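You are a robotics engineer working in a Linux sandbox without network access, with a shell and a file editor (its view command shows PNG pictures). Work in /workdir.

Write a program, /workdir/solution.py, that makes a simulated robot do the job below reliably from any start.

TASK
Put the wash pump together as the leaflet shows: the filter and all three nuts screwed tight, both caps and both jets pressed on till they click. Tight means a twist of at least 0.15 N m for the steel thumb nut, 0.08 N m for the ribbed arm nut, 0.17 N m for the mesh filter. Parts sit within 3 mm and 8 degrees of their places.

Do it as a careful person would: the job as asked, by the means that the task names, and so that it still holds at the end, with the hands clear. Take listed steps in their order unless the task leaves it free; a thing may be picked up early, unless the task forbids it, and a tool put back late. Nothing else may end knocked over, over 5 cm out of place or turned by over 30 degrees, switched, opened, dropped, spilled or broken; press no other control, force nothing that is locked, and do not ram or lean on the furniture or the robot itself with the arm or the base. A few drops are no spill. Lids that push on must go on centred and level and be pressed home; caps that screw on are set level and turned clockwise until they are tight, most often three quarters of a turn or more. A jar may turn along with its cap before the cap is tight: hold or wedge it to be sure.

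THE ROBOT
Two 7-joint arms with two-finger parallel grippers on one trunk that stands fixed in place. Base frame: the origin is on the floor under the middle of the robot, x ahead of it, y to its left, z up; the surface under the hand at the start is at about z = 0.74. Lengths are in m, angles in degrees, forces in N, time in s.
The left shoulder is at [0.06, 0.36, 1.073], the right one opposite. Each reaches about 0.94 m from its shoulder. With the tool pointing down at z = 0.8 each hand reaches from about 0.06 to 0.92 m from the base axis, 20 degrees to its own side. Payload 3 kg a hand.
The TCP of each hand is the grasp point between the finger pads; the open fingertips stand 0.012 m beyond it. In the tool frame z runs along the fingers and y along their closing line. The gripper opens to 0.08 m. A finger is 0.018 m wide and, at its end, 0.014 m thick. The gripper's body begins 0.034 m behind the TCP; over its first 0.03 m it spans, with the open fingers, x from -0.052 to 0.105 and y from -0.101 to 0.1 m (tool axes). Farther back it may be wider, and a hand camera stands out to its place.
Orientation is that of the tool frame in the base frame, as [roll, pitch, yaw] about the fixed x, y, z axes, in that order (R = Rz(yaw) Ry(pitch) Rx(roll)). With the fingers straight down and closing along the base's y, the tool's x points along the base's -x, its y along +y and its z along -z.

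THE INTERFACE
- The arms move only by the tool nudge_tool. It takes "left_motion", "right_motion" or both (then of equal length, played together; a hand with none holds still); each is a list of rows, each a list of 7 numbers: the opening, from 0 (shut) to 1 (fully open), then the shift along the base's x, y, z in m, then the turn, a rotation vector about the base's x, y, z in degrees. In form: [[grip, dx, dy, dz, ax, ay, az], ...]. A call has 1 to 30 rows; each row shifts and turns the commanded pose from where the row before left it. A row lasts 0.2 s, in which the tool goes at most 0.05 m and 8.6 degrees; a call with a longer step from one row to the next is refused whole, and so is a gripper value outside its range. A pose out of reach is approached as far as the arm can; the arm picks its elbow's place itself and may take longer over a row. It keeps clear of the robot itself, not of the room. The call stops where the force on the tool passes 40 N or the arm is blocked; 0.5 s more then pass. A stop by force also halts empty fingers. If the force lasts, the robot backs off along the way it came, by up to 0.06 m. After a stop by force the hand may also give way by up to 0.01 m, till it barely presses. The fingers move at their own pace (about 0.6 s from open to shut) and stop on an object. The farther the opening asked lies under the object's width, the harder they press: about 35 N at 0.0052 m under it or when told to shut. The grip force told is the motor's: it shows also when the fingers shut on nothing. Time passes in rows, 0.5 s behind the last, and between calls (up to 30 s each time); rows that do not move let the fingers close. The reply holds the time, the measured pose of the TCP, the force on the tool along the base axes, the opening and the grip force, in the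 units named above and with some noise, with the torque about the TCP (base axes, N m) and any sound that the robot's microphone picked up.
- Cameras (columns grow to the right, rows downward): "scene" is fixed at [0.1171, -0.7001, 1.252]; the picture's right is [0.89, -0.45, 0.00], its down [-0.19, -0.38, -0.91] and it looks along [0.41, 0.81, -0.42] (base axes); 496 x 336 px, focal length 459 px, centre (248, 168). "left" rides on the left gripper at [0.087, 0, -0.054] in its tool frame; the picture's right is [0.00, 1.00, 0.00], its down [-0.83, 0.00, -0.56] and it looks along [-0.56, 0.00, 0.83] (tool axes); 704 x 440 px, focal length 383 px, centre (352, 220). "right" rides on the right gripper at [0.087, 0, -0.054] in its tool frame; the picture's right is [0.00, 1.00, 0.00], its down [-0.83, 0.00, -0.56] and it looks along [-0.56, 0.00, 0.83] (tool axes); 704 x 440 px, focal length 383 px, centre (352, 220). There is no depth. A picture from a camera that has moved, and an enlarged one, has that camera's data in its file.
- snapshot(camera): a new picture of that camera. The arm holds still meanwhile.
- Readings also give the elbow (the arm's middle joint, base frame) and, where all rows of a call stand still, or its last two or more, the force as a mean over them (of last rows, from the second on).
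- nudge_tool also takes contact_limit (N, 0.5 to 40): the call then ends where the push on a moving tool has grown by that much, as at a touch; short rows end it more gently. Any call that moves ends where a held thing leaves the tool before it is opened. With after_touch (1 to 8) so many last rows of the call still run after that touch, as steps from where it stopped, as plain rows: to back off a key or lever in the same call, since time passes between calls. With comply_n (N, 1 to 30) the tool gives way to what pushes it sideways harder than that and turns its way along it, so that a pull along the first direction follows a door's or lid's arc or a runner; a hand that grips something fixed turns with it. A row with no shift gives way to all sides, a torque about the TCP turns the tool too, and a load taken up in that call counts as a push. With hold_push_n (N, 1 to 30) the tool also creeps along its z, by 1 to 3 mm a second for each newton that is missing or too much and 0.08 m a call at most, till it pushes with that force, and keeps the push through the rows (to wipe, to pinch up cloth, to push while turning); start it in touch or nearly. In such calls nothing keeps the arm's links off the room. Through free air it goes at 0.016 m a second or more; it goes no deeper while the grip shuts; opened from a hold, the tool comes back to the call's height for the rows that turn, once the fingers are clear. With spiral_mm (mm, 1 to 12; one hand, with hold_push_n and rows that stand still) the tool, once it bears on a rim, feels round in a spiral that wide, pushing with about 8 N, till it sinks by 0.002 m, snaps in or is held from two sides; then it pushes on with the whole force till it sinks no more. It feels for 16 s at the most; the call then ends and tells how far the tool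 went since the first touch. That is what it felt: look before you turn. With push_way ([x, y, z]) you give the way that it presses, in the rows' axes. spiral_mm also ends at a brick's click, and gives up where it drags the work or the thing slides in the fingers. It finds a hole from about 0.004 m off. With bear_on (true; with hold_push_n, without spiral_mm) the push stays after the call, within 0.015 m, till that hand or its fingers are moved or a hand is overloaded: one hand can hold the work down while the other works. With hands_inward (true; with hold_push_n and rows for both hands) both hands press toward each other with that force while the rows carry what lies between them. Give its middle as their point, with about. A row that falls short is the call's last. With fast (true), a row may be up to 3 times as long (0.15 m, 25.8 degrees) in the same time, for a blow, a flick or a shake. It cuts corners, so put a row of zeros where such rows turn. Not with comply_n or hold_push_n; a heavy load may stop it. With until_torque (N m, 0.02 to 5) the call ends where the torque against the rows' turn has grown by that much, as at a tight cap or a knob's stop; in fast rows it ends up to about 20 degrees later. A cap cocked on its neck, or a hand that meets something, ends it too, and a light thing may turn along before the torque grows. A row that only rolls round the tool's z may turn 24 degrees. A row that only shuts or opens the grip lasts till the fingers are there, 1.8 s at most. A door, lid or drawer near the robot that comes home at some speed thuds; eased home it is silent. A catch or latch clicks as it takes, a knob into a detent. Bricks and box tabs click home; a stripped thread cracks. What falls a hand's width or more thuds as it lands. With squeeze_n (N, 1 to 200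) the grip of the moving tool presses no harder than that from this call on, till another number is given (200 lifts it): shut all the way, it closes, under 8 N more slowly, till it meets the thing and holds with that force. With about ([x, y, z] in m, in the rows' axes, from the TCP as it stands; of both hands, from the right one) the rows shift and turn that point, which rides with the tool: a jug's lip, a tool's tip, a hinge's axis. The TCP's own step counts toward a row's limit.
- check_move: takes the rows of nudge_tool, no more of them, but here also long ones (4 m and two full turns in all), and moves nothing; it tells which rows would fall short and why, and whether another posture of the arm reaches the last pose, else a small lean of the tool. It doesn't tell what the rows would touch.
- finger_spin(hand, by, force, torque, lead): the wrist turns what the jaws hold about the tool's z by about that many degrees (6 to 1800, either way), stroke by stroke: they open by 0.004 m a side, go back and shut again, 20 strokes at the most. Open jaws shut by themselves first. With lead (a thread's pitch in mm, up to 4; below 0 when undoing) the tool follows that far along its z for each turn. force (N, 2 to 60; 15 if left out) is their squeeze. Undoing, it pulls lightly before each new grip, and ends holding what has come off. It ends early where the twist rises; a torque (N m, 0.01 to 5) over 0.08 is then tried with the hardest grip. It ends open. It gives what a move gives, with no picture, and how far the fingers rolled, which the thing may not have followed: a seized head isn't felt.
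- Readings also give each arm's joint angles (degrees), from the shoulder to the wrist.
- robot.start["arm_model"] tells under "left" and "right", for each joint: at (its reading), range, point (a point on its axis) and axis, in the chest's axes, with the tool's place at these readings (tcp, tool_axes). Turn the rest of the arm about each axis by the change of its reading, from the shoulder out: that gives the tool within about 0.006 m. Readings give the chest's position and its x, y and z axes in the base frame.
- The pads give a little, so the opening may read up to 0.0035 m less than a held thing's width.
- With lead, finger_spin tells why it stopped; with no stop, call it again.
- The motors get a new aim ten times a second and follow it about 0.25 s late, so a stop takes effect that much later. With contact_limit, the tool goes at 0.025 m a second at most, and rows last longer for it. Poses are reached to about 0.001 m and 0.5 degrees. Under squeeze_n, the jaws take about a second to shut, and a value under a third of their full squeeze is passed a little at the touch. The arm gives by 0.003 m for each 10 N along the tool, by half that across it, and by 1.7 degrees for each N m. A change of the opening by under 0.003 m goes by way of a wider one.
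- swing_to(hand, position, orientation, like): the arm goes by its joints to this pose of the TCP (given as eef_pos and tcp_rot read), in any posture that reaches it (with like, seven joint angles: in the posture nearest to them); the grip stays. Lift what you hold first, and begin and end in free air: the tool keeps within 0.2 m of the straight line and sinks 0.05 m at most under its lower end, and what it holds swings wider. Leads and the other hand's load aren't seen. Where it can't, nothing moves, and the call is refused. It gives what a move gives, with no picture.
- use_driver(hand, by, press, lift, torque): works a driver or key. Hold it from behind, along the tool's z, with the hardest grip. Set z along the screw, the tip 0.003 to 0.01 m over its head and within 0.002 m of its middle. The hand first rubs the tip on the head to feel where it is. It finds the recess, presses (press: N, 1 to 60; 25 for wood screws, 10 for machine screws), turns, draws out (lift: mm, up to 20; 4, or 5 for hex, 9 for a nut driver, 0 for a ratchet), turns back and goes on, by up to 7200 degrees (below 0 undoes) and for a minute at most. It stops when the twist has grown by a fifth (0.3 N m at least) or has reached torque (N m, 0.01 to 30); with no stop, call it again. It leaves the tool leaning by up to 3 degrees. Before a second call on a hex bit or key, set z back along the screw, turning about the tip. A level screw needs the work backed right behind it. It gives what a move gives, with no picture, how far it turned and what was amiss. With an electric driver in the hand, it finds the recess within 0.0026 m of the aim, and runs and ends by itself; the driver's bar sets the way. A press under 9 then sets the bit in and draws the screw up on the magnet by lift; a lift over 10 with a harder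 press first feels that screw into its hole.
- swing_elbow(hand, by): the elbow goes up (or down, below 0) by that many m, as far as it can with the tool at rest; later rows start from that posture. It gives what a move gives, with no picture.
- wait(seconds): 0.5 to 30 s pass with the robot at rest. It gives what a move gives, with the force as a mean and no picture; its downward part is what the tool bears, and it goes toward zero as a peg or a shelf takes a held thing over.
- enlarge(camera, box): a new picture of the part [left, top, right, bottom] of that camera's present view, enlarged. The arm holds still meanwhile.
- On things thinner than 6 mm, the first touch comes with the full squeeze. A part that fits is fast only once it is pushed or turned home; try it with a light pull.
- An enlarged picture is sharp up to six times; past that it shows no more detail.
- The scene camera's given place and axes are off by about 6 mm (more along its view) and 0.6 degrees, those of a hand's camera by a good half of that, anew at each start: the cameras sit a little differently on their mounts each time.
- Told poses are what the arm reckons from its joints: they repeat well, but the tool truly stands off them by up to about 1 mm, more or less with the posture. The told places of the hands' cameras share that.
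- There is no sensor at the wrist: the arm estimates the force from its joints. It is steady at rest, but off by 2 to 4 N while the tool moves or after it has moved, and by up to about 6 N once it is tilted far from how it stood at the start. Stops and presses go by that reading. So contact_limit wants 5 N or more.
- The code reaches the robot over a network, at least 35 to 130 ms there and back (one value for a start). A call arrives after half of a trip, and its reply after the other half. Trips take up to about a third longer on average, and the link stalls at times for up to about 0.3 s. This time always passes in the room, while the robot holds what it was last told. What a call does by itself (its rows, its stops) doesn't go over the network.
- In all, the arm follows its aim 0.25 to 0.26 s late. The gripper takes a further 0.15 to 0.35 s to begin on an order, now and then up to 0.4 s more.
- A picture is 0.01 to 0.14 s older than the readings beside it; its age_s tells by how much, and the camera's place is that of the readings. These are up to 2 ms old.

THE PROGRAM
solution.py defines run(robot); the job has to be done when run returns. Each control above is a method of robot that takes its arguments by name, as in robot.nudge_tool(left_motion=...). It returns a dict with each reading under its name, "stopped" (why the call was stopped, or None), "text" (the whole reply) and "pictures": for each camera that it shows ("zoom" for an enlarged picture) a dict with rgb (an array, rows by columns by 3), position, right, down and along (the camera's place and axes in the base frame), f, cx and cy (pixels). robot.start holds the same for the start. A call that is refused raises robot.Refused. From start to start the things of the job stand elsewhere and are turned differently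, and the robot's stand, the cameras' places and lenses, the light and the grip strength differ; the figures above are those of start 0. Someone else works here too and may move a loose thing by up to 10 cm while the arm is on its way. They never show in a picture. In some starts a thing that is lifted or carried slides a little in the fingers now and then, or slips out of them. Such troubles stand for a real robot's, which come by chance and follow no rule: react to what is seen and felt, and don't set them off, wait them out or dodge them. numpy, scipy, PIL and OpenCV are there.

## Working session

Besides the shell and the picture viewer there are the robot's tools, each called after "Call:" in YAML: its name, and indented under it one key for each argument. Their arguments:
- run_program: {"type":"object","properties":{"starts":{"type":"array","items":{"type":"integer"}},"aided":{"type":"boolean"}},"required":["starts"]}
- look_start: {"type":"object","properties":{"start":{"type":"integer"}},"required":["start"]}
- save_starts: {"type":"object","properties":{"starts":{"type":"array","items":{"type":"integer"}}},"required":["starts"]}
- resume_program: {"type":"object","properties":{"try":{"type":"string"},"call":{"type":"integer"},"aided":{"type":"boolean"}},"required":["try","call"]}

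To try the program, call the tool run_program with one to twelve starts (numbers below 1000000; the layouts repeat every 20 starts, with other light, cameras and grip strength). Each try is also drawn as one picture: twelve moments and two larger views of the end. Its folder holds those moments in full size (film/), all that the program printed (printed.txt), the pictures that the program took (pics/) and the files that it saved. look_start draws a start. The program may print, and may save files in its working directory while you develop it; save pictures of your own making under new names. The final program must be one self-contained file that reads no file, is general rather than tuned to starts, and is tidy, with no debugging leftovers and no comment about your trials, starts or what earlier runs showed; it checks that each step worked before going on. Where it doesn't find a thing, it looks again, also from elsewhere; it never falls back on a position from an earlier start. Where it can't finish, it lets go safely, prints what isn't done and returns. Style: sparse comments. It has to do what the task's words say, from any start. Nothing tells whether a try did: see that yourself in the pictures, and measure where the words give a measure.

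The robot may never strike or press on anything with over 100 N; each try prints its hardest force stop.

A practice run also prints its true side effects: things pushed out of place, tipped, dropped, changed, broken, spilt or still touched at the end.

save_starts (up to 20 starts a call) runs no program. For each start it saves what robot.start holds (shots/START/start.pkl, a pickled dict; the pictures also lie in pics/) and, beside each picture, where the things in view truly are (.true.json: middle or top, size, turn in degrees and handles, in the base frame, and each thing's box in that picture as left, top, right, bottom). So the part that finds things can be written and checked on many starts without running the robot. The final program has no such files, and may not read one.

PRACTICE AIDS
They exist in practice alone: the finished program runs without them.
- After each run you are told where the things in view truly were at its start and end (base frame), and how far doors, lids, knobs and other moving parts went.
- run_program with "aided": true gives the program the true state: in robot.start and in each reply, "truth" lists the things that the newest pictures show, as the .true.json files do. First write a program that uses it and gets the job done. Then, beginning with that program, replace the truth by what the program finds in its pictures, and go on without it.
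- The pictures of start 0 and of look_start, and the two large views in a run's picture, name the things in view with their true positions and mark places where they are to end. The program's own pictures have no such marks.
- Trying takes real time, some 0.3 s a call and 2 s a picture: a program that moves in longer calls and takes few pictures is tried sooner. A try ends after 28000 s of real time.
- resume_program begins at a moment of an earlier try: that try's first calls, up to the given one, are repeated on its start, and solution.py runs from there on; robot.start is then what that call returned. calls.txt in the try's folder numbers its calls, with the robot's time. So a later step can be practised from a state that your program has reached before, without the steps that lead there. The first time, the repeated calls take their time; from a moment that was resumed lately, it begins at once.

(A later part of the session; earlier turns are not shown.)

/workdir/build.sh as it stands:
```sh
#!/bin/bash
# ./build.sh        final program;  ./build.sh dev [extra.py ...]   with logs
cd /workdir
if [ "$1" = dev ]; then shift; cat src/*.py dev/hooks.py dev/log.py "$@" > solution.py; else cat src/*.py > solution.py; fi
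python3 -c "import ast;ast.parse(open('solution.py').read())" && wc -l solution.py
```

```bash
cd /workdir && export OPENBLAS_NUM_THREADS=1 && cp -r src src_bak_1020 && ./build.sh && grep -n "open(\|pickle\|/workdir\|truth\|import " solution.py; sed -n 1,60p solution.py
```

```text
1662 solution.py
2:import copy
3:import re
4:from dataclasses import dataclass, replace
5:from functools import cached_property
6:from itertools import product
8:import cv2
9:import numpy as np
10:from scipy.optimize import least_squares
11:from scipy.spatial import ConvexHull
12:from scipy.spatial.transform import Rotation
"""Puts the wash pump together. Lengths are in mm and angles in degrees, except at the robot's interface."""
import copy
import re
from dataclasses import dataclass, replace
from functools import cached_property
from itertools import product

import cv2
import numpy as np
from scipy.optimize import least_squares
from scipy.spatial import ConvexHull
from scipy.spatial.transform import Rotation

TABLE = 740.0


class Trouble(Exception):
    """A step went wrong and has to be tried anew."""


def frame(x=0.0, y=0.0, z=0.0, yaw=0.0, pitch=0.0):
    pose = np.eye(4)
    pose[:3, :3] = Rotation.from_euler("yz", [pitch, yaw], degrees=True).as_matrix()
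    pose[:3, 3] = x, y, z
    return pose


def moved(pose, shift=(0, 0, 0), turn=(0, 0, 0)):
    """The pose shifted, and turned about its own origin, along its parent's axes."""
    out = pose.copy()
    out[:3, :3] = Rotation.from_rotvec(turn, degrees=True).as_matrix() @ pose[:3, :3]
    out[:3, 3] += shift
    return out


def apply(pose, points):
    return np.asarray(points, float) @ pose[:3, :3].T + pose[:3, 3]


def turn_between(start, end):
    return Rotation.from_matrix(end[:3, :3] @ start[:3, :3].T).as_rotvec(degrees=True)


def heading(pose):
    return np.degrees(np.arctan2(pose[1, 0], pose[0, 0]))


def tilt(pose):
    return np.degrees(np.arccos(np.clip(pose[2, 2], -1, 1)))


def upright(pose, z=None):
    return frame(pose[0, 3], pose[1, 3], pose[2, 3] if z is None else z, heading(pose))


def wrap(angle, period=360.0):
    return (angle + period / 2) % period - period / 2


inv = np.linalg.inv
```

Call:
run_program:
  starts: [1072,1073,1074,1075,1076,1077,1078,1079,1080,1081,1082,1083]
  aided: false

```text
start 1072: the program ran to its end; ended at 890 s after 540 calls; force stops 0; side effects: none; picture: runs/052_start1072/film.png
truly, at the start (base frame, m): pump housing middle [0.534, -0.056, 0.764], turned -94.0 degrees; shaft seal middle [0.341, 0.138, 0.744], turned 165.0 degrees; pump impeller middle [0.326, -0.025, 0.75], turned 112.0 degrees; pump cover middle [0.555, 0.149, 0.778], turned 42.0 degrees; thrust ring middle [0.353, 0.048, 0.745], turned -176.0 degrees; spare spray arm middle [0.341, 0.244, 0.749], turned -171.0 degrees; drain valve middle [0.666, 0.023, 0.757], turned -19.0 degrees; coarse strainer middle [0.553, -0.244, 0.759], turned 37.0 degrees; impeller cap middle [0.28, 0.109, 0.745], turned 133.0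 degrees; steel thumb nut middle [0.399, -0.032, 0.749], turned 46.0 degrees; steel thumb nut middle [0.373, -0.154, 0.749], turned 102.0 degrees; ribbed arm nut middle [0.282, -0.113, 0.748], turned 173.0 degrees; spray jet middle [0.359, -0.09, 0.746], turned 126.0 degrees; spray jet middle [0.641, -0.292, 0.746], turned 125.0 degrees; valve cap middle [0.663, -0.166, 0.752], turned 55.0 degrees; mesh filter middle [0.346, -0.246, 0.763], turned 139.0 degrees
truly, at the end (base frame, m): pump housing middle [0.533, -0.058, 0.764], turned -102.0 degrees; pump cover middle [0.53, -0.021, 0.808], turned 78.0 degrees; thrust ring middle [0.53, -0.021, 0.815], turned 173.0 degrees; spare spray arm middle [0.53, -0.022, 0.828], turned 78.0 degrees; coarse strainer middle [0.489, -0.105, 0.795], turned 50.0 degrees; steel thumb nut middle [0.483, -0.012, 0.783], turned 154.0 degrees; steel thumb nut middle [0.577, -0.031, 0.783], turned 8.0 degrees; ribbed arm nut middle [0.53, -0.021, 0.844], turned 75.0 degrees; spray jet middle [0.513, -0.102, 0.837], turned 93.0 degrees; spray jet middle [0.547, 0.059, 0.837], turned 5.0 degrees; valve cap middle [0.551, -0.125, 0.782], turned 69.0 degrees; mesh filter middle [0.488, -0.105, 0.773], turned -2.0 degrees; chrome bell middle [0.59, 0.355, 0.757], turned -90.0 degrees; soap pump middle [0.62, -0.545, 0.808], turned -90.0 degrees; acrylic knob middle [0.505, 0.34, 0.751], turned -90.0 degrees; wash pump leaflet middle [0.818, -0.041, 0.873], turned -95.0 degrees
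The pump is put together.

start 1073: the program ran to its end; ended at 922 s after 537 calls; force stops 0; side effects: none; picture: runs/052_start1073/film.png
truly, at the start (base frame, m): pump housing middle [0.525, 0.05, 0.764], turned -90.0 degrees; shaft seal middle [0.323, 0.219, 0.744], turned -124.0 degrees; pump impeller middle [0.392, 0.271, 0.75], turned -81.0 degrees; pump cover middle [0.507, 0.291, 0.778], turned -132.0 degrees; thrust ring middle [0.296, 0.266, 0.745], turned -89.0 degrees; spare spray arm middle [0.328, 0.095, 0.749], turned -167.0 degrees; drain valve middle [0.563, 0.191, 0.757], turned -115.0 degrees; coarse strainer middle [0.569, -0.123, 0.759], turned -153.0 degrees; impeller cap middle [0.627, 0.111, 0.745], turned 69.0 degrees; steel thumb nut middle [0.374, -0.104, 0.749], turned 49.0 degrees; steel thumb nut middle [0.65, -0.073, 0.749], turned 43.0 degrees; ribbed arm nut middle [0.332, -0.158, 0.748], turned 109.0 degrees; spray jet middle [0.326, -0.076, 0.746], turned -69.0 degrees; spray jet middle [0.327, -0.029, 0.746], turned 118.0 degrees; valve cap middle [0.647, 0.063, 0.752], turned -127.0 degrees; mesh filter middle [0.485, -0.17, 0.763], turned -176.0 degrees
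truly, at the end (base frame, m): pump housing middle [0.523, 0.05, 0.764], turned -93.0 degrees; pump cover middle [0.515, 0.086, 0.808], turned -93.0 degrees; thrust ring middle [0.515, 0.085, 0.815], turned -115.0 degrees; spare spray arm middle [0.515, 0.086, 0.828], turned -93.0 degrees; coarse strainer middle [0.487, -0.003, 0.795], turned -140.0 degrees; steel thumb nut middle [0.563, 0.083, 0.783], turned 145.0 degrees; steel thumb nut middle [0.467, 0.088, 0.783], turned -110.0 degrees; ribbed arm nut middle [0.515, 0.086, 0.844], turned 37.0 degrees; spray jet middle [0.51, 0.004, 0.837], turned -74.0 degrees; spray jet middle [0.52, 0.168, 0.837], turned 125.0 degrees; valve cap middle [0.552, -0.014, 0.782], turned 150.0 degrees; mesh filter middle [0.486, -0.003, 0.773], turned 64.0 degrees; chrome bell middle [0.59, 0.455, 0.757], turned -90.0 degrees; acrylic knob middle [0.505, 0.44, 0.751], turned -90.0 degrees; red cartridge middle [0.42, 0.41, 0.763], turned -90.0 degrees; wash pump leaflet middle [0.814, 0.069, 0.873], turned -98.0 degrees
The pump is put together.

start 1074: the program ran to its end; ended at 864 s after 526 calls; force stops 0; side effects: none; picture: runs/052_start1074/film.png
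truly, at the start (base frame, m): pump housing middle [0.553, -0.033, 0.764], turned 153.0 degrees; shaft seal middle [0.364, 0.04, 0.744], turned 124.0 degrees; pump impeller middle [0.42, 0.252, 0.75], turned -97.0 degrees; pump cover middle [0.605, 0.211, 0.778], turned -49.0 degrees; thrust ring middle [0.491, 0.163, 0.745], turned 82.0 degrees; spare spray arm middle [0.288, 0.171, 0.749], turned -91.0 degrees; drain valve middle [0.734, -0.224, 0.757], turned -51.0 degrees; coarse strainer middle [0.594, -0.258, 0.759], turned 86.0 degrees; impeller cap middle [0.339, 0.101, 0.745], turned 81.0 degrees; steel thumb nut middle [0.629, -0.195, 0.749], turned -82.0 degrees; steel thumb nut middle [0.566, -0.187, 0.749], turned -32.0 degrees; ribbed arm nut middle [0.369, 0.177, 0.748], turned -15.0 degrees; spray jet middle [0.46, -0.199, 0.746], turned 71.0 degrees; spray jet middle [0.29, -0.061, 0.746], turned 161.0 degrees; valve cap middle [0.393, -0.16, 0.752], turned 65.0 degrees; mesh filter middle [0.307, -0.222, 0.763], turned 84.0 degrees
truly, at the end (base frame, m): pump housing middle [0.551, -0.033, 0.764], turned 148.0 degrees; pump cover middle [0.586, -0.044, 0.808], turned -32.0 degrees; thrust ring middle [0.586, -0.044, 0.815], turned 77.0 degrees; spare spray arm middle [0.586, -0.044, 0.828], turned -33.0 degrees; coarse strainer middle [0.522, 0.024, 0.795], turned -138.0 degrees; steel thumb nut middle [0.611, -0.003, 0.783], turned -88.0 degrees; steel thumb nut middle [0.56, -0.084, 0.783], turned -64.0 degrees; ribbed arm nut middle [0.586, -0.044, 0.844], turned -106.0 degrees; spray jet middle [0.655, -0.088, 0.837], turned 148.0 degrees; spray jet middle [0.517, 0.001, 0.837], turned -149.0 degrees; valve cap middle [0.481, -0.027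, 0.782], turned 96.0 degrees; mesh filter middle [0.522, 0.025, 0.773], turned 13.0 degrees; soap pump middle [0.62, -0.495, 0.808], turned -90.0 degrees; wooden pump holder middle [0.62, -0.495, 0.763], turned -90.0 degrees; red cartridge middle [0.42, 0.36, 0.763], turned -90.0 degrees; acrylic knob middle [0.505, 0.39, 0.751], turned -90.0 degrees
The pump is put together.

start 1075: the program ran to its end; ended at 979 s after 566 calls; force stops 0; side effects: none; picture: runs/052_start1075/film.png
truly, at the start (base frame, m): pump housing middle [0.551, -0.075, 0.764], turned -77.0 degrees; shaft seal middle [0.647, 0.228, 0.744], turned -23.0 degrees; pump impeller middle [0.349, 0.045, 0.75], turned 21.0 degrees; pump cover middle [0.433, 0.206, 0.778], turned -171.0 degrees; thrust ring middle [0.323, 0.121, 0.745], turned -3.0 degrees; spare spray arm middle [0.425, -0.05, 0.749], turned -90.0 degrees; drain valve middle [0.523, 0.138, 0.757], turned -36.0 degrees; coarse strainer middle [0.717, -0.281, 0.759], turned 26.0 degrees; steel thumb nut middle [0.363, -0.249, 0.749], turned -133.0 degrees; steel thumb nut middle [0.36, -0.046, 0.749], turned 116.0 degrees; ribbed arm nut middle [0.48, -0.24, 0.748], turned -80.0 degrees; spray jet middle [0.524, -0.318, 0.746], turned -106.0 degrees; spray jet middle [0.352, -0.147, 0.746], turned 127.0 degrees; valve cap middle [0.691, -0.101, 0.752], turned -69.0 degrees; mesh filter middle [0.596, -0.273, 0.763], turned 176.0 degrees; wash pump leaflet middle [0.88, 0.018, 0.873], turned -99.0 degrees
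truly, at the end (base frame, m): pump housing middle [0.549, -0.075, 0.764], turned -83.0 degrees; pump cover middle [0.535, -0.041, 0.808], turned 97.0 degrees; thrust ring middle [0.535, -0.04, 0.815], turned 2.0 degrees; spare spray arm middle [0.535, -0.041, 0.828], turned -81.0 degrees; coarse strainer middle [0.523, -0.133, 0.795], turned 43.0 degrees; steel thumb nut middle [0.582, -0.035, 0.783], turned 164.0 degrees; steel thumb nut middle [0.487, -0.047, 0.783], turned 42.0 degrees; ribbed arm nut middle [0.535, -0.041, 0.844], turned -145.0 degrees; spray jet middle [0.548, -0.122, 0.837], turned 84.0 degrees; spray jet middle [0.522, 0.04, 0.837], turned 152.0 degrees; valve cap middle [0.588, -0.132, 0.782], turned -44.0 degrees; mesh filter middle [0.522, -0.134, 0.773], turned 66.0 degrees; wash pump leaflet middle [0.88, 0.018, 0.873], turned -99.0 degrees; chrome bell middle [0.64, 0.355, 0.757], turned -90.0 degrees; acrylic knob middle [0.555, 0.34, 0.751], turned -90.0 degrees; red cartridge middle [0.47, 0.31, 0.763], turned -90.0 degrees
The pump is put together.

start 1076: the program ran to its end; ended at 963 s after 579 calls; force stops 0; side effects: none; picture: runs/052_start1076/film.png
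truly, at the start (base frame, m): pump housing middle [0.532, 0.0, 0.764], turned -91.0 degrees; shaft seal middle [0.316, 0.29, 0.744], turned 35.0 degrees; pump impeller middle [0.496, 0.276, 0.75], turned -155.0 degrees; pump cover middle [0.533, 0.168, 0.778], turned 81.0 degrees; thrust ring middle [0.394, 0.244, 0.745], turned 178.0 degrees; spare spray arm middle [0.493, -0.22, 0.749], turned 82.0 degrees; drain valve middle [0.603, -0.135, 0.757], turned -77.0 degrees; coarse strainer middle [0.612, -0.213, 0.759], turned -11.0 degrees; impeller cap middle [0.356, -0.153, 0.745], turned -140.0 degrees; steel thumb nut middle [0.375, 0.096, 0.749], turned 5.0 degrees; steel thumb nut middle [0.425, -0.105, 0.749], turned 161.0 degrees; ribbed arm nut middle [0.28, 0.049, 0.748], turned 173.0 degrees; spray jet middle [0.351, 0.013, 0.746], turned -66.0 degrees; spray jet middle [0.408, -0.053, 0.746], turned -15.0 degrees; valve cap middle [0.399, 0.014, 0.752], turned 19.0 degrees; mesh filter middle [0.294, -0.192, 0.763], turned 25.0 degrees
truly, at the end (base frame, m): pump housing middle [0.532, 0.0, 0.764], turned -93.0 degrees; pump cover middle [0.524, 0.036, 0.808], turned 86.0 degrees; thrust ring middle [0.524, 0.035, 0.815], turned 146.0 degrees; spare spray arm middle [0.524, 0.036, 0.828], turned 86.0 degrees; coarse strainer middle [0.496, -0.053, 0.795], turned 9.0 degrees; steel thumb nut middle [0.572, 0.033, 0.783], turned 86.0 degrees; steel thumb nut middle [0.476, 0.038, 0.783], turned -95.0 degrees; ribbed arm nut middle [0.524, 0.036, 0.844], turned 115.0 degrees; spray jet middle [0.53, 0.118, 0.837], turned -64.0 degrees; spray jet middle [0.519, -0.046, 0.837], turned 27.0 degrees; valve cap middle [0.56, -0.064, 0.782], turned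 15.0 degrees; mesh filter middle [0.495, -0.053, 0.773], turned -83.0 degrees; soap pump middle [0.62, -0.495, 0.808], turned -90.0 degrees; red cartridge middle [0.42, 0.36, 0.763], turned -90.0 degrees; wooden pump holder middle [0.62, -0.495, 0.763], turned -90.0 degrees; acrylic knob middle [0.505, 0.39, 0.751], turned -90.0 degrees
filter: the filter is not where it was
The pump is put together.

start 1077: the program ran to its end; ended at 957 s after 577 calls; force stops 0; side effects: none; picture: runs/052_start1077/film.png
truly, at the start (base frame, m): pump housing middle [0.487, 0.029, 0.764], turned -88.0 degrees; shaft seal middle [0.507, 0.296, 0.744], turned -175.0 degrees; pump impeller middle [0.355, 0.19, 0.75], turned 165.0 degrees; pump cover middle [0.601, 0.245, 0.778], turned -64.0 degrees; thrust ring middle [0.602, 0.113, 0.745], turned 151.0 degrees; spare spray arm middle [0.371, 0.011, 0.749], turned -91.0 degrees; drain valve middle [0.686, 0.14, 0.757], turned 179.0 degrees; coarse strainer middle [0.623, -0.105, 0.759], turned 96.0 degrees; impeller cap middle [0.285, 0.103, 0.745], turned 103.0 degrees; steel thumb nut middle [0.263, -0.209, 0.749], turned -32.0 degrees; steel thumb nut middle [0.584, -0.204, 0.749], turned 106.0 degrees; ribbed arm nut middle [0.747, -0.126, 0.748], turned 28.0 degrees; spray jet middle [0.322, -0.142, 0.746], turned -54.0 degrees; spray jet middle [0.48, -0.223, 0.746], turned -57.0 degrees; valve cap middle [0.613, -0.001, 0.752], turned 57.0 degrees; mesh filter middle [0.502, -0.136, 0.763], turned 113.0 degrees
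truly, at the end (base frame, m): pump housing middle [0.486, 0.025, 0.764], turned -92.0 degrees; pump cover middle [0.477, 0.061, 0.808], turned -92.0 degrees; spare spray arm middle [0.478, 0.061, 0.828], turned -92.0 degrees; coarse strainer middle [0.45, -0.029, 0.795], turned 110.0 degrees; steel thumb nut middle [0.525, 0.059, 0.783], turned 72.0 degrees; steel thumb nut middle [0.429, 0.062, 0.783], turned -11.0 degrees; ribbed arm nut middle [0.477, 0.061, 0.844], turned 0.0 degrees; spray jet middle [0.48, 0.143, 0.837], turned -40.0 degrees; spray jet middle [0.475, -0.021, 0.837], turned -66.0 degrees; valve cap middle [0.515, -0.038, 0.782], turned 31.0 degrees; mesh filter middle [0.45, -0.029, 0.773], turned -12.0 degrees; wash pump leaflet middle [0.819, 0.141, 0.873], turned -86.0 degrees; soap pump middle [0.62, -0.445, 0.808], turned -90.0 degrees; wooden pump holder middle [0.62, -0.445, 0.763], turned -90.0 degrees; chrome bell middle [0.59, 0.455, 0.757], turned -90.0 degrees; acrylic knob middle [0.505, 0.44, 0.751], turned -90.0 degrees
cover: the cover is not where it was
The pump is put together.

start 1078: the program ran to its end; ended at 905 s after 550 calls; force stops 0; side effects: none; picture: runs/052_start1078/film.png
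truly, at the start (base frame, m): pump housing middle [0.577, -0.016, 0.764], turned -87.0 degrees; shaft seal middle [0.369, -0.093, 0.744], turned 61.0 degrees; pump impeller middle [0.386, 0.154, 0.75], turned -66.0 degrees; pump cover middle [0.617, 0.24, 0.778], turned 123.0 degrees; thrust ring middle [0.382, 0.041, 0.745], turned -36.0 degrees; spare spray arm middle [0.447, -0.005, 0.749], turned -84.0 degrees; drain valve middle [0.71, -0.163, 0.757], turned 169.0 degrees; coarse strainer middle [0.656, -0.164, 0.759], turned -103.0 degrees; impeller cap middle [0.61, 0.119, 0.745], turned -41.0 degrees; steel thumb nut middle [0.306, -0.021, 0.749], turned 96.0 degrees; steel thumb nut middle [0.44, -0.241, 0.749], turned -14.0 degrees; ribbed arm nut middle [0.491, -0.186, 0.748], turned -137.0 degrees; spray jet middle [0.36, -0.047, 0.746], turned 130.0 degrees; spray jet middle [0.344, -0.24, 0.746], turned -27.0 degrees; valve cap middle [0.677, -0.257, 0.752], turned 43.0 degrees; mesh filter middle [0.702, -0.082, 0.763], turned 94.0 degrees
truly, at the end (base frame, m): pump housing middle [0.579, -0.015, 0.764], turned -93.0 degrees; pump cover middle [0.571, 0.02, 0.808], turned 87.0 degrees; thrust ring middle [0.571, 0.02, 0.815], turned -43.0 degrees; spare spray arm middle [0.571, 0.02, 0.828], turned -93.0 degrees; coarse strainer middle [0.542, -0.067, 0.795], turned -91.0 degrees; steel thumb nut middle [0.619, 0.018, 0.783], turned -162.0 degrees; steel thumb nut middle [0.523, 0.024, 0.783], turned -88.0 degrees; ribbed arm nut middle [0.571, 0.02, 0.844], turned 150.0 degrees; spray jet middle [0.576, 0.102, 0.837], turned 133.0 degrees; spray jet middle [0.566, -0.061, 0.837], turned -15.0 degrees; valve cap middle [0.607, -0.078, 0.782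], turned 151.0 degrees; mesh filter middle [0.542, -0.068, 0.773], turned 2.0 degrees; red cartridge middle [0.47, 0.36, 0.763], turned -90.0 degrees; acrylic knob middle [0.555, 0.39, 0.751], turned -90.0 degrees; chrome bell middle [0.64, 0.405, 0.757], turned -90.0 degrees; soap pump middle [0.67, -0.495, 0.808], turned -90.0 degrees
seal: the seal is not where it was
The pump is put together.

start 1079: the program ran to its end; ended at 973 s after 578 calls; force stops 0; side effects: none; picture: runs/052_start1079/film.png
truly, at the start (base frame, m): pump housing middle [0.499, -0.006, 0.764], turned -83.0 degrees; shaft seal middle [0.332, 0.277, 0.744], turned -36.0 degrees; pump impeller middle [0.29, 0.032, 0.75], turned 91.0 degrees; pump cover middle [0.361, 0.187, 0.778], turned -63.0 degrees; thrust ring middle [0.492, 0.179, 0.745], turned -180.0 degrees; spare spray arm middle [0.375, 0.0, 0.749], turned -90.0 degrees; drain valve middle [0.631, 0.146, 0.757], turned -96.0 degrees; coarse strainer middle [0.666, -0.204, 0.759], turned -84.0 degrees; impeller cap middle [0.308, -0.028, 0.745], turned -85.0 degrees; steel thumb nut middle [0.663, -0.131, 0.749], turned 1.0 degrees; steel thumb nut middle [0.419, -0.236, 0.749], turned -5.0 degrees; ribbed arm nut middle [0.338, -0.155, 0.748], turned 31.0 degrees; spray jet middle [0.357, -0.213, 0.746], turned -43.0 degrees; spray jet middle [0.388, -0.166, 0.746], turned 144.0 degrees; valve cap middle [0.644, -0.01, 0.752], turned -130.0 degrees; mesh filter middle [0.298, -0.083, 0.763], turned 8.0 degrees
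truly, at the end (base frame, m): pump housing middle [0.498, -0.004, 0.764], turned -94.0 degrees; pump cover middle [0.49, 0.032, 0.808], turned -94.0 degrees; thrust ring middle [0.49, 0.032, 0.815], turned 154.0 degrees; spare spray arm middle [0.49, 0.032, 0.828], turned -94.0 degrees; coarse strainer middle [0.461, -0.057, 0.795], turned -65.0 degrees; steel thumb nut middle [0.442, 0.034, 0.783], turned 106.0 degrees; steel thumb nut middle [0.538, 0.028, 0.783], turned 95.0 degrees; ribbed arm nut middle [0.49, 0.032, 0.844], turned -77.0 degrees; spray jet middle [0.485, -0.05, 0.837], turned -23.0 degrees; spray jet middle [0.496, 0.114, 0.837], turned 145.0 degrees; valve cap middle [0.526, -0.068, 0.782], turned -176.0 degrees; mesh filter middle [0.461, -0.057, 0.773], turned -140.0 degrees; chrome bell middle [0.59, 0.405, 0.757], turned -90.0 degrees; wash pump leaflet middle [0.819, 0.113, 0.873], turned -81.0 degrees; acrylic knob middle [0.505, 0.39, 0.751], turned -90.0 degrees; red cartridge middle [0.42, 0.36, 0.763], turned -90.0 degrees
The pump is put together.

start 1080: the program ran to its end; ended at 1332 s after 755 calls; force stops 0; side effects: none; picture: runs/052_start1080/film.png
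truly, at the start (base frame, m): pump housing middle [0.512, 0.054, 0.764], turned -87.0 degrees; shaft seal middle [0.574, 0.256, 0.744], turned 44.0 degrees; pump impeller middle [0.638, 0.229, 0.75], turned -102.0 degrees; pump cover middle [0.446, 0.29, 0.778], turned -16.0 degrees; thrust ring middle [0.64, 0.317, 0.745], turned 58.0 degrees; spare spray arm middle [0.34, 0.072, 0.749], turned -59.0 degrees; drain valve middle [0.549, 0.182, 0.757], turned 37.0 degrees; coarse strainer middle [0.4, -0.098, 0.759], turned 111.0 degrees; impeller cap middle [0.528, 0.229, 0.745], turned -134.0 degrees; steel thumb nut middle [0.671, -0.217, 0.749], turned -160.0 degrees; steel thumb nut middle [0.624, -0.064, 0.749], turned -11.0 degrees; ribbed arm nut middle [0.402, -0.179, 0.748], turned 88.0 degrees; spray jet middle [0.341, -0.16, 0.746], turned 159.0 degrees; spray jet middle [0.3, -0.062, 0.746], turned -144.0 degrees; valve cap middle [0.631, 0.095, 0.752], turned -177.0 degrees; mesh filter middle [0.491, -0.11, 0.763], turned -57.0 degrees
truly, at the end (base frame, m): pump housing middle [0.511, 0.053, 0.764], turned -91.0 degrees; pump cover middle [0.501, 0.089, 0.808], turned -91.0 degrees; thrust ring middle [0.502, 0.089, 0.815], turned 64.0 degrees; spare spray arm middle [0.501, 0.089, 0.828], turned -91.0 degrees; coarse strainer middle [0.476, -0.001, 0.795], turned 114.0 degrees; steel thumb nut middle [0.453, 0.089, 0.783], turned 92.0 degrees; steel thumb nut middle [0.549, 0.087, 0.783], turned -132.0 degrees; ribbed arm nut middle [0.501, 0.089, 0.844], turned 47.0 degrees; spray jet middle [0.499, 0.007, 0.837], turned 168.0 degrees; spray jet middle [0.503, 0.171, 0.837], turned -129.0 degrees; valve cap middle [0.541, -0.01, 0.782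], turned 104.0 degrees; mesh filter middle [0.476, -0.002, 0.773], turned 167.0 degrees; red cartridge middle [0.42, 0.41, 0.763], turned -90.0 degrees; acrylic knob middle [0.505, 0.44, 0.751], turned -90.0 degrees; blue button middle [0.355, 0.41, 0.747], turned -90.0 degrees; soap pump middle [0.62, -0.445, 0.808], turned -90.0 degrees
cover: it left the fingers
cover: the cover is not where it seemed to be
thumb nut: it left the fingers
thrust ring: it left the fingers
thrust ring: the thrust ring is not on the pump
The pump is put together.

start 1081: the program ran to its end; ended at 1010 s after 504 calls; force stops 0; side effects: none; picture: runs/052_start1081/film.png
truly, at the start (base frame, m): pump housing middle [0.566, -0.104, 0.764], turned -78.0 degrees; shaft seal middle [0.418, 0.201, 0.744], turned -108.0 degrees; pump impeller middle [0.475, 0.063, 0.75], turned -22.0 degrees; pump cover middle [0.553, 0.181, 0.778], turned 138.0 degrees; thrust ring middle [0.331, -0.284, 0.745], turned 134.0 degrees; spare spray arm middle [0.29, 0.182, 0.749], turned -99.0 degrees; drain valve middle [0.614, -0.239, 0.757], turned 147.0 degrees; coarse strainer middle [0.48, -0.321, 0.759], turned 125.0 degrees; impeller cap middle [0.354, -0.034, 0.745], turned -98.0 degrees; steel thumb nut middle [0.409, -0.258, 0.749], turned -118.0 degrees; steel thumb nut middle [0.418, -0.05, 0.749], turned 36.0 degrees; ribbed arm nut middle [0.383, 0.035, 0.748], turned 106.0 degrees; spray jet middle [0.276, -0.183, 0.746], turned 153.0 degrees; spray jet middle [0.576, -0.286, 0.746], turned 123.0 degrees; valve cap middle [0.366, -0.186, 0.752], turned 50.0 degrees; mesh filter middle [0.614, 0.05, 0.763], turned 90.0 degrees
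truly, at the end (base frame, m): pump housing middle [0.566, -0.104, 0.764], turned -78.0 degrees; pump cover middle [0.549, -0.072, 0.808], turned 103.0 degrees; thrust ring middle [0.331, -0.284, 0.745], turned 134.0 degrees; spare spray arm middle [0.29, 0.182, 0.749], turned -99.0 degrees; drain valve middle [0.614, -0.239, 0.757], turned 147.0 degrees; coarse strainer middle [0.48, -0.321, 0.759], turned 125.0 degrees; steel thumb nut middle [0.595, -0.062, 0.783], turned -170.0 degrees; steel thumb nut middle [0.46, -0.047, 0.75], turned 62.0 degrees; ribbed arm nut middle [0.383, 0.035, 0.748], turned 106.0 degrees; spray jet middle [0.276, -0.183, 0.746], turned 153.0 degrees; spray jet middle [0.576, -0.286, 0.746], turned 123.0 degrees; valve cap middle [0.366, -0.186, 0.752], turned 50.0 degrees; mesh filter middle [0.614, 0.05, 0.763], turned 90.0 degrees; soap pump middle [0.62, -0.595, 0.808], turned -90.0 degrees; wooden pump holder middle [0.62, -0.595, 0.763], turned -90.0 degrees; chrome bell middle [0.59, 0.305, 0.757], turned -90.0 degrees
thumb nut: it left the fingers
thumb nut: the hand met something
thumb nut: the hand met something
thumb nut: the hand met something
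thumb nut: the hand met something
thumb nut: the hand met something
thumb nut: the hand met something
thumb nut: the hand met something
thumb nut: the hand met something
thumb nut: the hand met something
thumb nut: the hand met something
thumb nut: the hand met something
Not done: thumb nut, valve, valve cap, filter, strainer, thrust ring, spray arm, arm nut, jet, jet

start 1082: the program ran to its end; ended at 921 s after 559 calls; force stops 0; side effects: none; picture: runs/052_start1082/film.png
truly, at the start (base frame, m): pump housing middle [0.636, 0.07, 0.764], turned -90.0 degrees; shaft seal middle [0.507, 0.058, 0.744], turned -136.0 degrees; pump impeller middle [0.605, 0.386, 0.75], turned -115.0 degrees; pump cover middle [0.606, 0.263, 0.778], turned 88.0 degrees; thrust ring middle [0.365, 0.325, 0.745], turned 73.0 degrees; spare spray arm middle [0.385, 0.181, 0.749], turned -78.0 degrees; drain valve middle [0.761, 0.001, 0.757], turned 148.0 degrees; coarse strainer middle [0.368, 0.028, 0.759], turned -49.0 degrees; impeller cap middle [0.51, 0.23, 0.745], turned 108.0 degrees; steel thumb nut middle [0.39, -0.074, 0.749], turned -52.0 degrees; steel thumb nut middle [0.672, -0.144, 0.749], turned -166.0 degrees; ribbed arm nut middle [0.572, -0.149, 0.748], turned 36.0 degrees; spray jet middle [0.515, -0.023, 0.746], turned 107.0 degrees; spray jet middle [0.759, 0.17, 0.746], turned 67.0 degrees; valve cap middle [0.577, -0.061, 0.752], turned -175.0 degrees; mesh filter middle [0.707, -0.077, 0.763], turned 60.0 degrees
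truly, at the end (base frame, m): pump housing middle [0.638, 0.07, 0.764], turned -96.0 degrees; pump cover middle [0.633, 0.106, 0.808], turned 84.0 degrees; thrust ring middle [0.632, 0.106, 0.815], turned 30.0 degrees; spare spray arm middle [0.633, 0.106, 0.828], turned -95.0 degrees; coarse strainer middle [0.599, 0.02, 0.795], turned -25.0 degrees; steel thumb nut middle [0.68, 0.101, 0.783], turned 42.0 degrees; steel thumb nut middle [0.585, 0.112, 0.783], turned 73.0 degrees; ribbed arm nut middle [0.633, 0.106, 0.844], turned -19.0 degrees; spray jet middle [0.64, 0.188, 0.837], turned 31.0 degrees; spray jet middle [0.626, 0.025, 0.837], turned -58.0 degrees; valve cap middle [0.663, 0.005, 0.782], turned 155.0 degrees; mesh filter middle [0.599, 0.019, 0.773], turned -70.0 degrees; soap pump middle [0.72, -0.395, 0.808], turned -90.0 degrees; wooden pump holder middle [0.72, -0.395, 0.763], turned -90.0 degrees; pump collar middle [0.645, -0.45, 0.748], turned -90.0 degrees; amber soap bottle middle [0.805, -0.44, 0.791], turned -90.0 degrees
The pump is put together.

start 1083: the program ran to its end; ended at 909 s after 553 calls; force stops 0; side effects: none; picture: runs/052_start1083/film.png
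truly, at the start (base frame, m): pump housing middle [0.525, 0.0, 0.764], turned -90.0 degrees; shaft seal middle [0.509, 0.313, 0.744], turned -74.0 degrees; pump impeller middle [0.328, -0.19, 0.75], turned -1.0 degrees; pump cover middle [0.451, 0.155, 0.778], turned 85.0 degrees; thrust ring middle [0.341, 0.137, 0.745], turned -110.0 degrees; spare spray arm middle [0.378, 0.0, 0.749], turned -89.0 degrees; drain valve middle [0.435, -0.13, 0.757], turned 158.0 degrees; coarse strainer middle [0.603, -0.152, 0.759], turned 153.0 degrees; steel thumb nut middle [0.27, -0.095, 0.749], turned -176.0 degrees; steel thumb nut middle [0.392, -0.24, 0.749], turned -29.0 degrees; ribbed arm nut middle [0.338, 0.193, 0.748], turned 92.0 degrees; spray jet middle [0.264, -0.149, 0.746], turned -28.0 degrees; spray jet middle [0.314, 0.054, 0.746], turned 10.0 degrees; valve cap middle [0.617, 0.261, 0.752], turned 4.0 degrees; mesh filter middle [0.494, -0.219, 0.763], turned 8.0 degrees; soap pump middle [0.62, -0.495, 0.808], turned -90.0 degrees
truly, at the end (base frame, m): pump housing middle [0.522, 0.004, 0.764], turned -95.0 degrees; pump cover middle [0.515, 0.04, 0.808], turned 85.0 degrees; thrust ring middle [0.515, 0.04, 0.815], turned -119.0 degrees; spare spray arm middle [0.515, 0.041, 0.828], turned -95.0 degrees; coarse strainer middle [0.484, -0.048, 0.795], turned 166.0 degrees; steel thumb nut middle [0.563, 0.036, 0.783], turned 98.0 degrees; steel thumb nut middle [0.467, 0.044, 0.783], turned -105.0 degrees; ribbed arm nut middle [0.515, 0.04, 0.844], turned 3.0 degrees; spray jet middle [0.508, -0.041, 0.837], turned -35.0 degrees; spray jet middle [0.522, 0.122, 0.837], turned 12.0 degrees; valve cap middle [0.548, -0.061, 0.782], turned -76.0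 degrees; mesh filter middle [0.483, -0.048, 0.773], turned -116.0 degrees; soap pump middle [0.62, -0.495, 0.808], turned -90.0 degrees; wooden pump holder middle [0.62, -0.495, 0.763], turned -90.0 degrees; chrome bell middle [0.59, 0.405, 0.757], turned -90.0 degrees; wash pump leaflet middle [0.826, -0.015, 0.873], turned -73.0 degrees
The pump is put together.
```

View /workdir/runs/052_start1081/film.png

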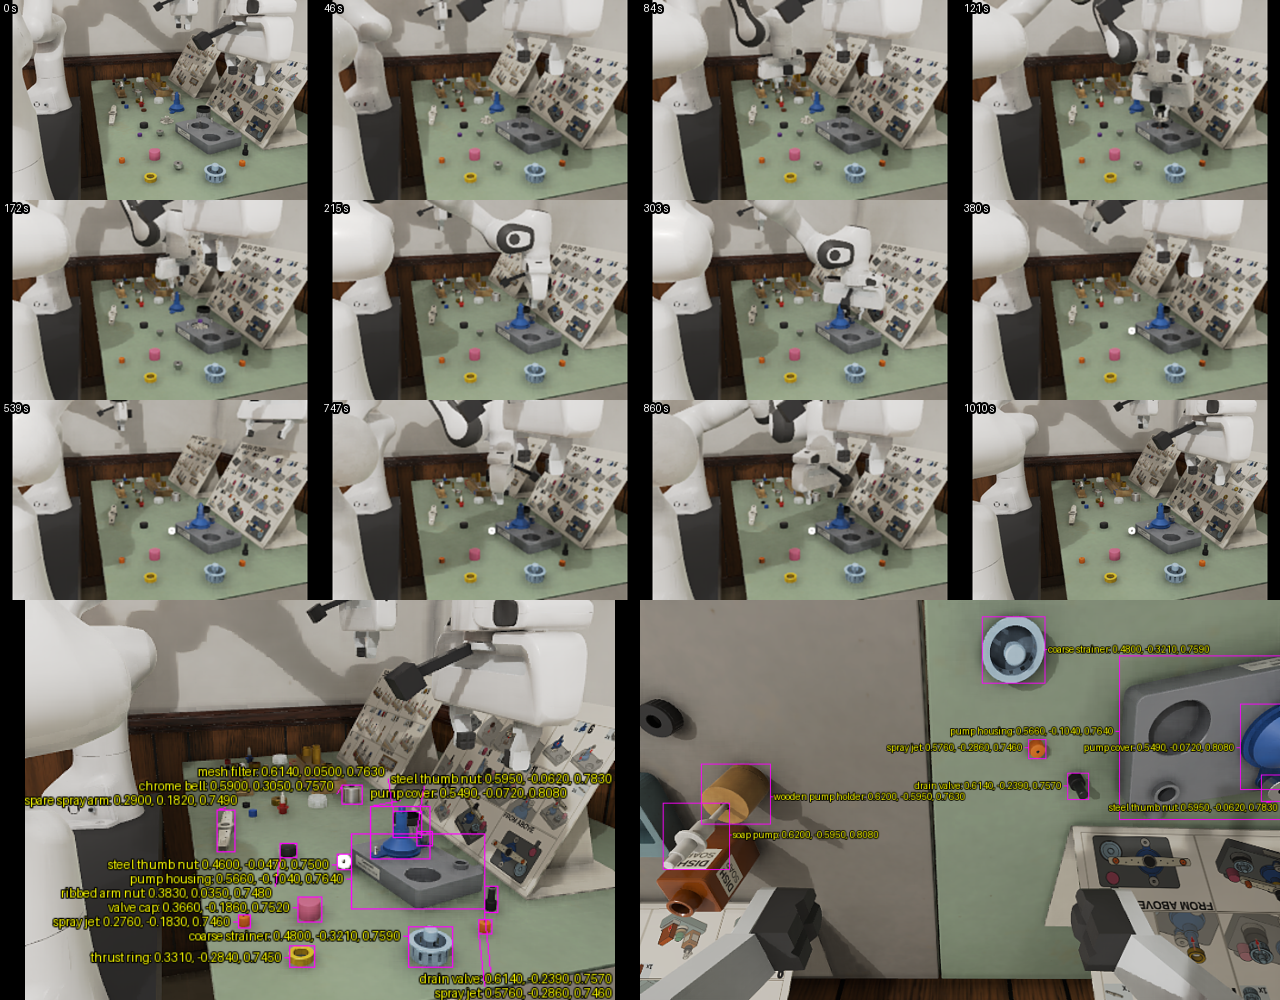

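```bash
cd /workdir; ls runs/052_start1081; ls runs/052_start1081/pics | wc -l; wc -l runs/052_start1081/calls.txt; sed -n 130,260p runs/052_start1081/calls.txt | cut -c1-200
```

```text
calls.txt
film
film.png
pics
printed.txt
solution.py
346
504 runs/052_start1081/calls.txt
130 176.3 s nudge_tool
131 176.3 s snapshot
132 177.6 s nudge_tool
133 179.7 s nudge_tool
134 179.8 s snapshot
135 181.0 s nudge_tool
136 181.1 s snapshot
137 181.4 s snapshot
138 182.5 s nudge_tool
139 185.4 s nudge_tool
140 186.6 s nudge_tool
141 187.8 s nudge_tool
142 188.7 s nudge_tool
143 188.8 s snapshot
144 189.1 s snapshot
145 192.7 s nudge_tool
146 195.2 s nudge_tool
147 196.5 s nudge_tool
148 196.6 s snapshot
149 198.2 s nudge_tool
150 198.3 s enlarge
151 200.1 s nudge_tool
152 200.2 s enlarge
153 201.4 s nudge_tool
154 201.4 s enlarge
155 203.4 s nudge_tool
156 205.4 s nudge_tool
157 205.5 s snapshot
158 206.9 s nudge_tool
159 206.9 s snapshot
160 207.2 s enlarge
161 208.3 s nudge_tool
162 210.1 s nudge_tool
163 212.5 s nudge_tool
164 213.6 s nudge_tool
165 214.6 s nudge_tool
166 215.6 s nudge_tool
167 215.6 s snapshot
168 216.0 s enlarge
169 218.6 s nudge_tool
170 220.5 s nudge_tool
171 224.1 s nudge_tool
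172 227.4 s nudge_tool
173 231.2 s nudge_tool
174 234.9 s nudge_tool
175 238.3 s nudge_tool
176 242.1 s nudge_tool
177 245.8 s nudge_tool
178 249.2 s nudge_tool
179 252.7 s nudge_tool
180 256.1 s nudge_tool
181 259.9 s nudge_tool
182 263.4 s nudge_tool
183 267.0 s nudge_tool
184 270.8 s nudge_tool
185 274.5 s nudge_tool
186 278.3 s nudge_tool
187 282.0 s nudge_tool
188 285.6 s nudge_tool
189 289.4 s nudge_tool
190 293.1 s nudge_tool
191 296.5 s nudge_tool
192 300.0 s nudge_tool
193 303.4 s nudge_tool
194 307.1 s nudge_tool
195 310.8 s nudge_tool
196 314.6 s nudge_tool
197 318.3 s nudge_tool
198 321.7 s nudge_tool
199 325.5 s nudge_tool
200 329.1 s nudge_tool
201 332.9 s nudge_tool
202 336.5 s nudge_tool
203 340.1 s nudge_tool
204 343.8 s nudge_tool
205 344.8 s nudge_tool
206 345.9 s nudge_tool
207 346.8 s nudge_tool
208 348.0 s nudge_tool
209 348.9 s nudge_tool
210 349.9 s nudge_tool
211 349.9 s snapshot
212 351.5 s enlarge
213 352.6 s nudge_tool
214 354.8 s nudge_tool
215 356.3 s nudge_tool
216 356.4 s snapshot
217 357.8 s nudge_tool
218 357.8 s enlarge
219 359.6 s nudge_tool
220 359.7 s enlarge
221 360.9 s nudge_tool
222 361.0 s enlarge
223 362.2 s nudge_tool
224 363.4 s nudge_tool
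225 364.6 s nudge_tool
226 367.5 s nudge_tool
227 367.6 s snapshot
228 369.2 s nudge_tool
229 369.2 s snapshot
230 370.8 s nudge_tool
231 370.9 s snapshot
232 373.3 s nudge_tool
233 376.3 s nudge_tool
234 376.4 s snapshot
235 378.0 s nudge_tool
236 378.1 s snapshot
237 379.8 s nudge_tool
238 379.9 s snapshot
239 399.7 s nudge_tool
240 399.7 s enlarge
241 403.6 s nudge_tool
242 403.6 s enlarge
243 407.5 s nudge_tool
244 407.5 s enlarge
245 413.8 s nudge_tool
246 415.0 s nudge_tool
247 416.0 s nudge_tool
248 417.2 s nudge_tool
249 418.6 s nudge_tool
250 421.3 s nudge_tool
251 421.4 s snapshot
252 423.1 s nudge_tool
253 423.2 s snapshot
254 424.8 s nudge_tool
255 424.8 s snapshot
256 427.0 s nudge_tool
257 430.2 s nudge_tool
258 430.3 s snapshot
259 432.0 s nudge_tool
260 432.1 s snapshot
```

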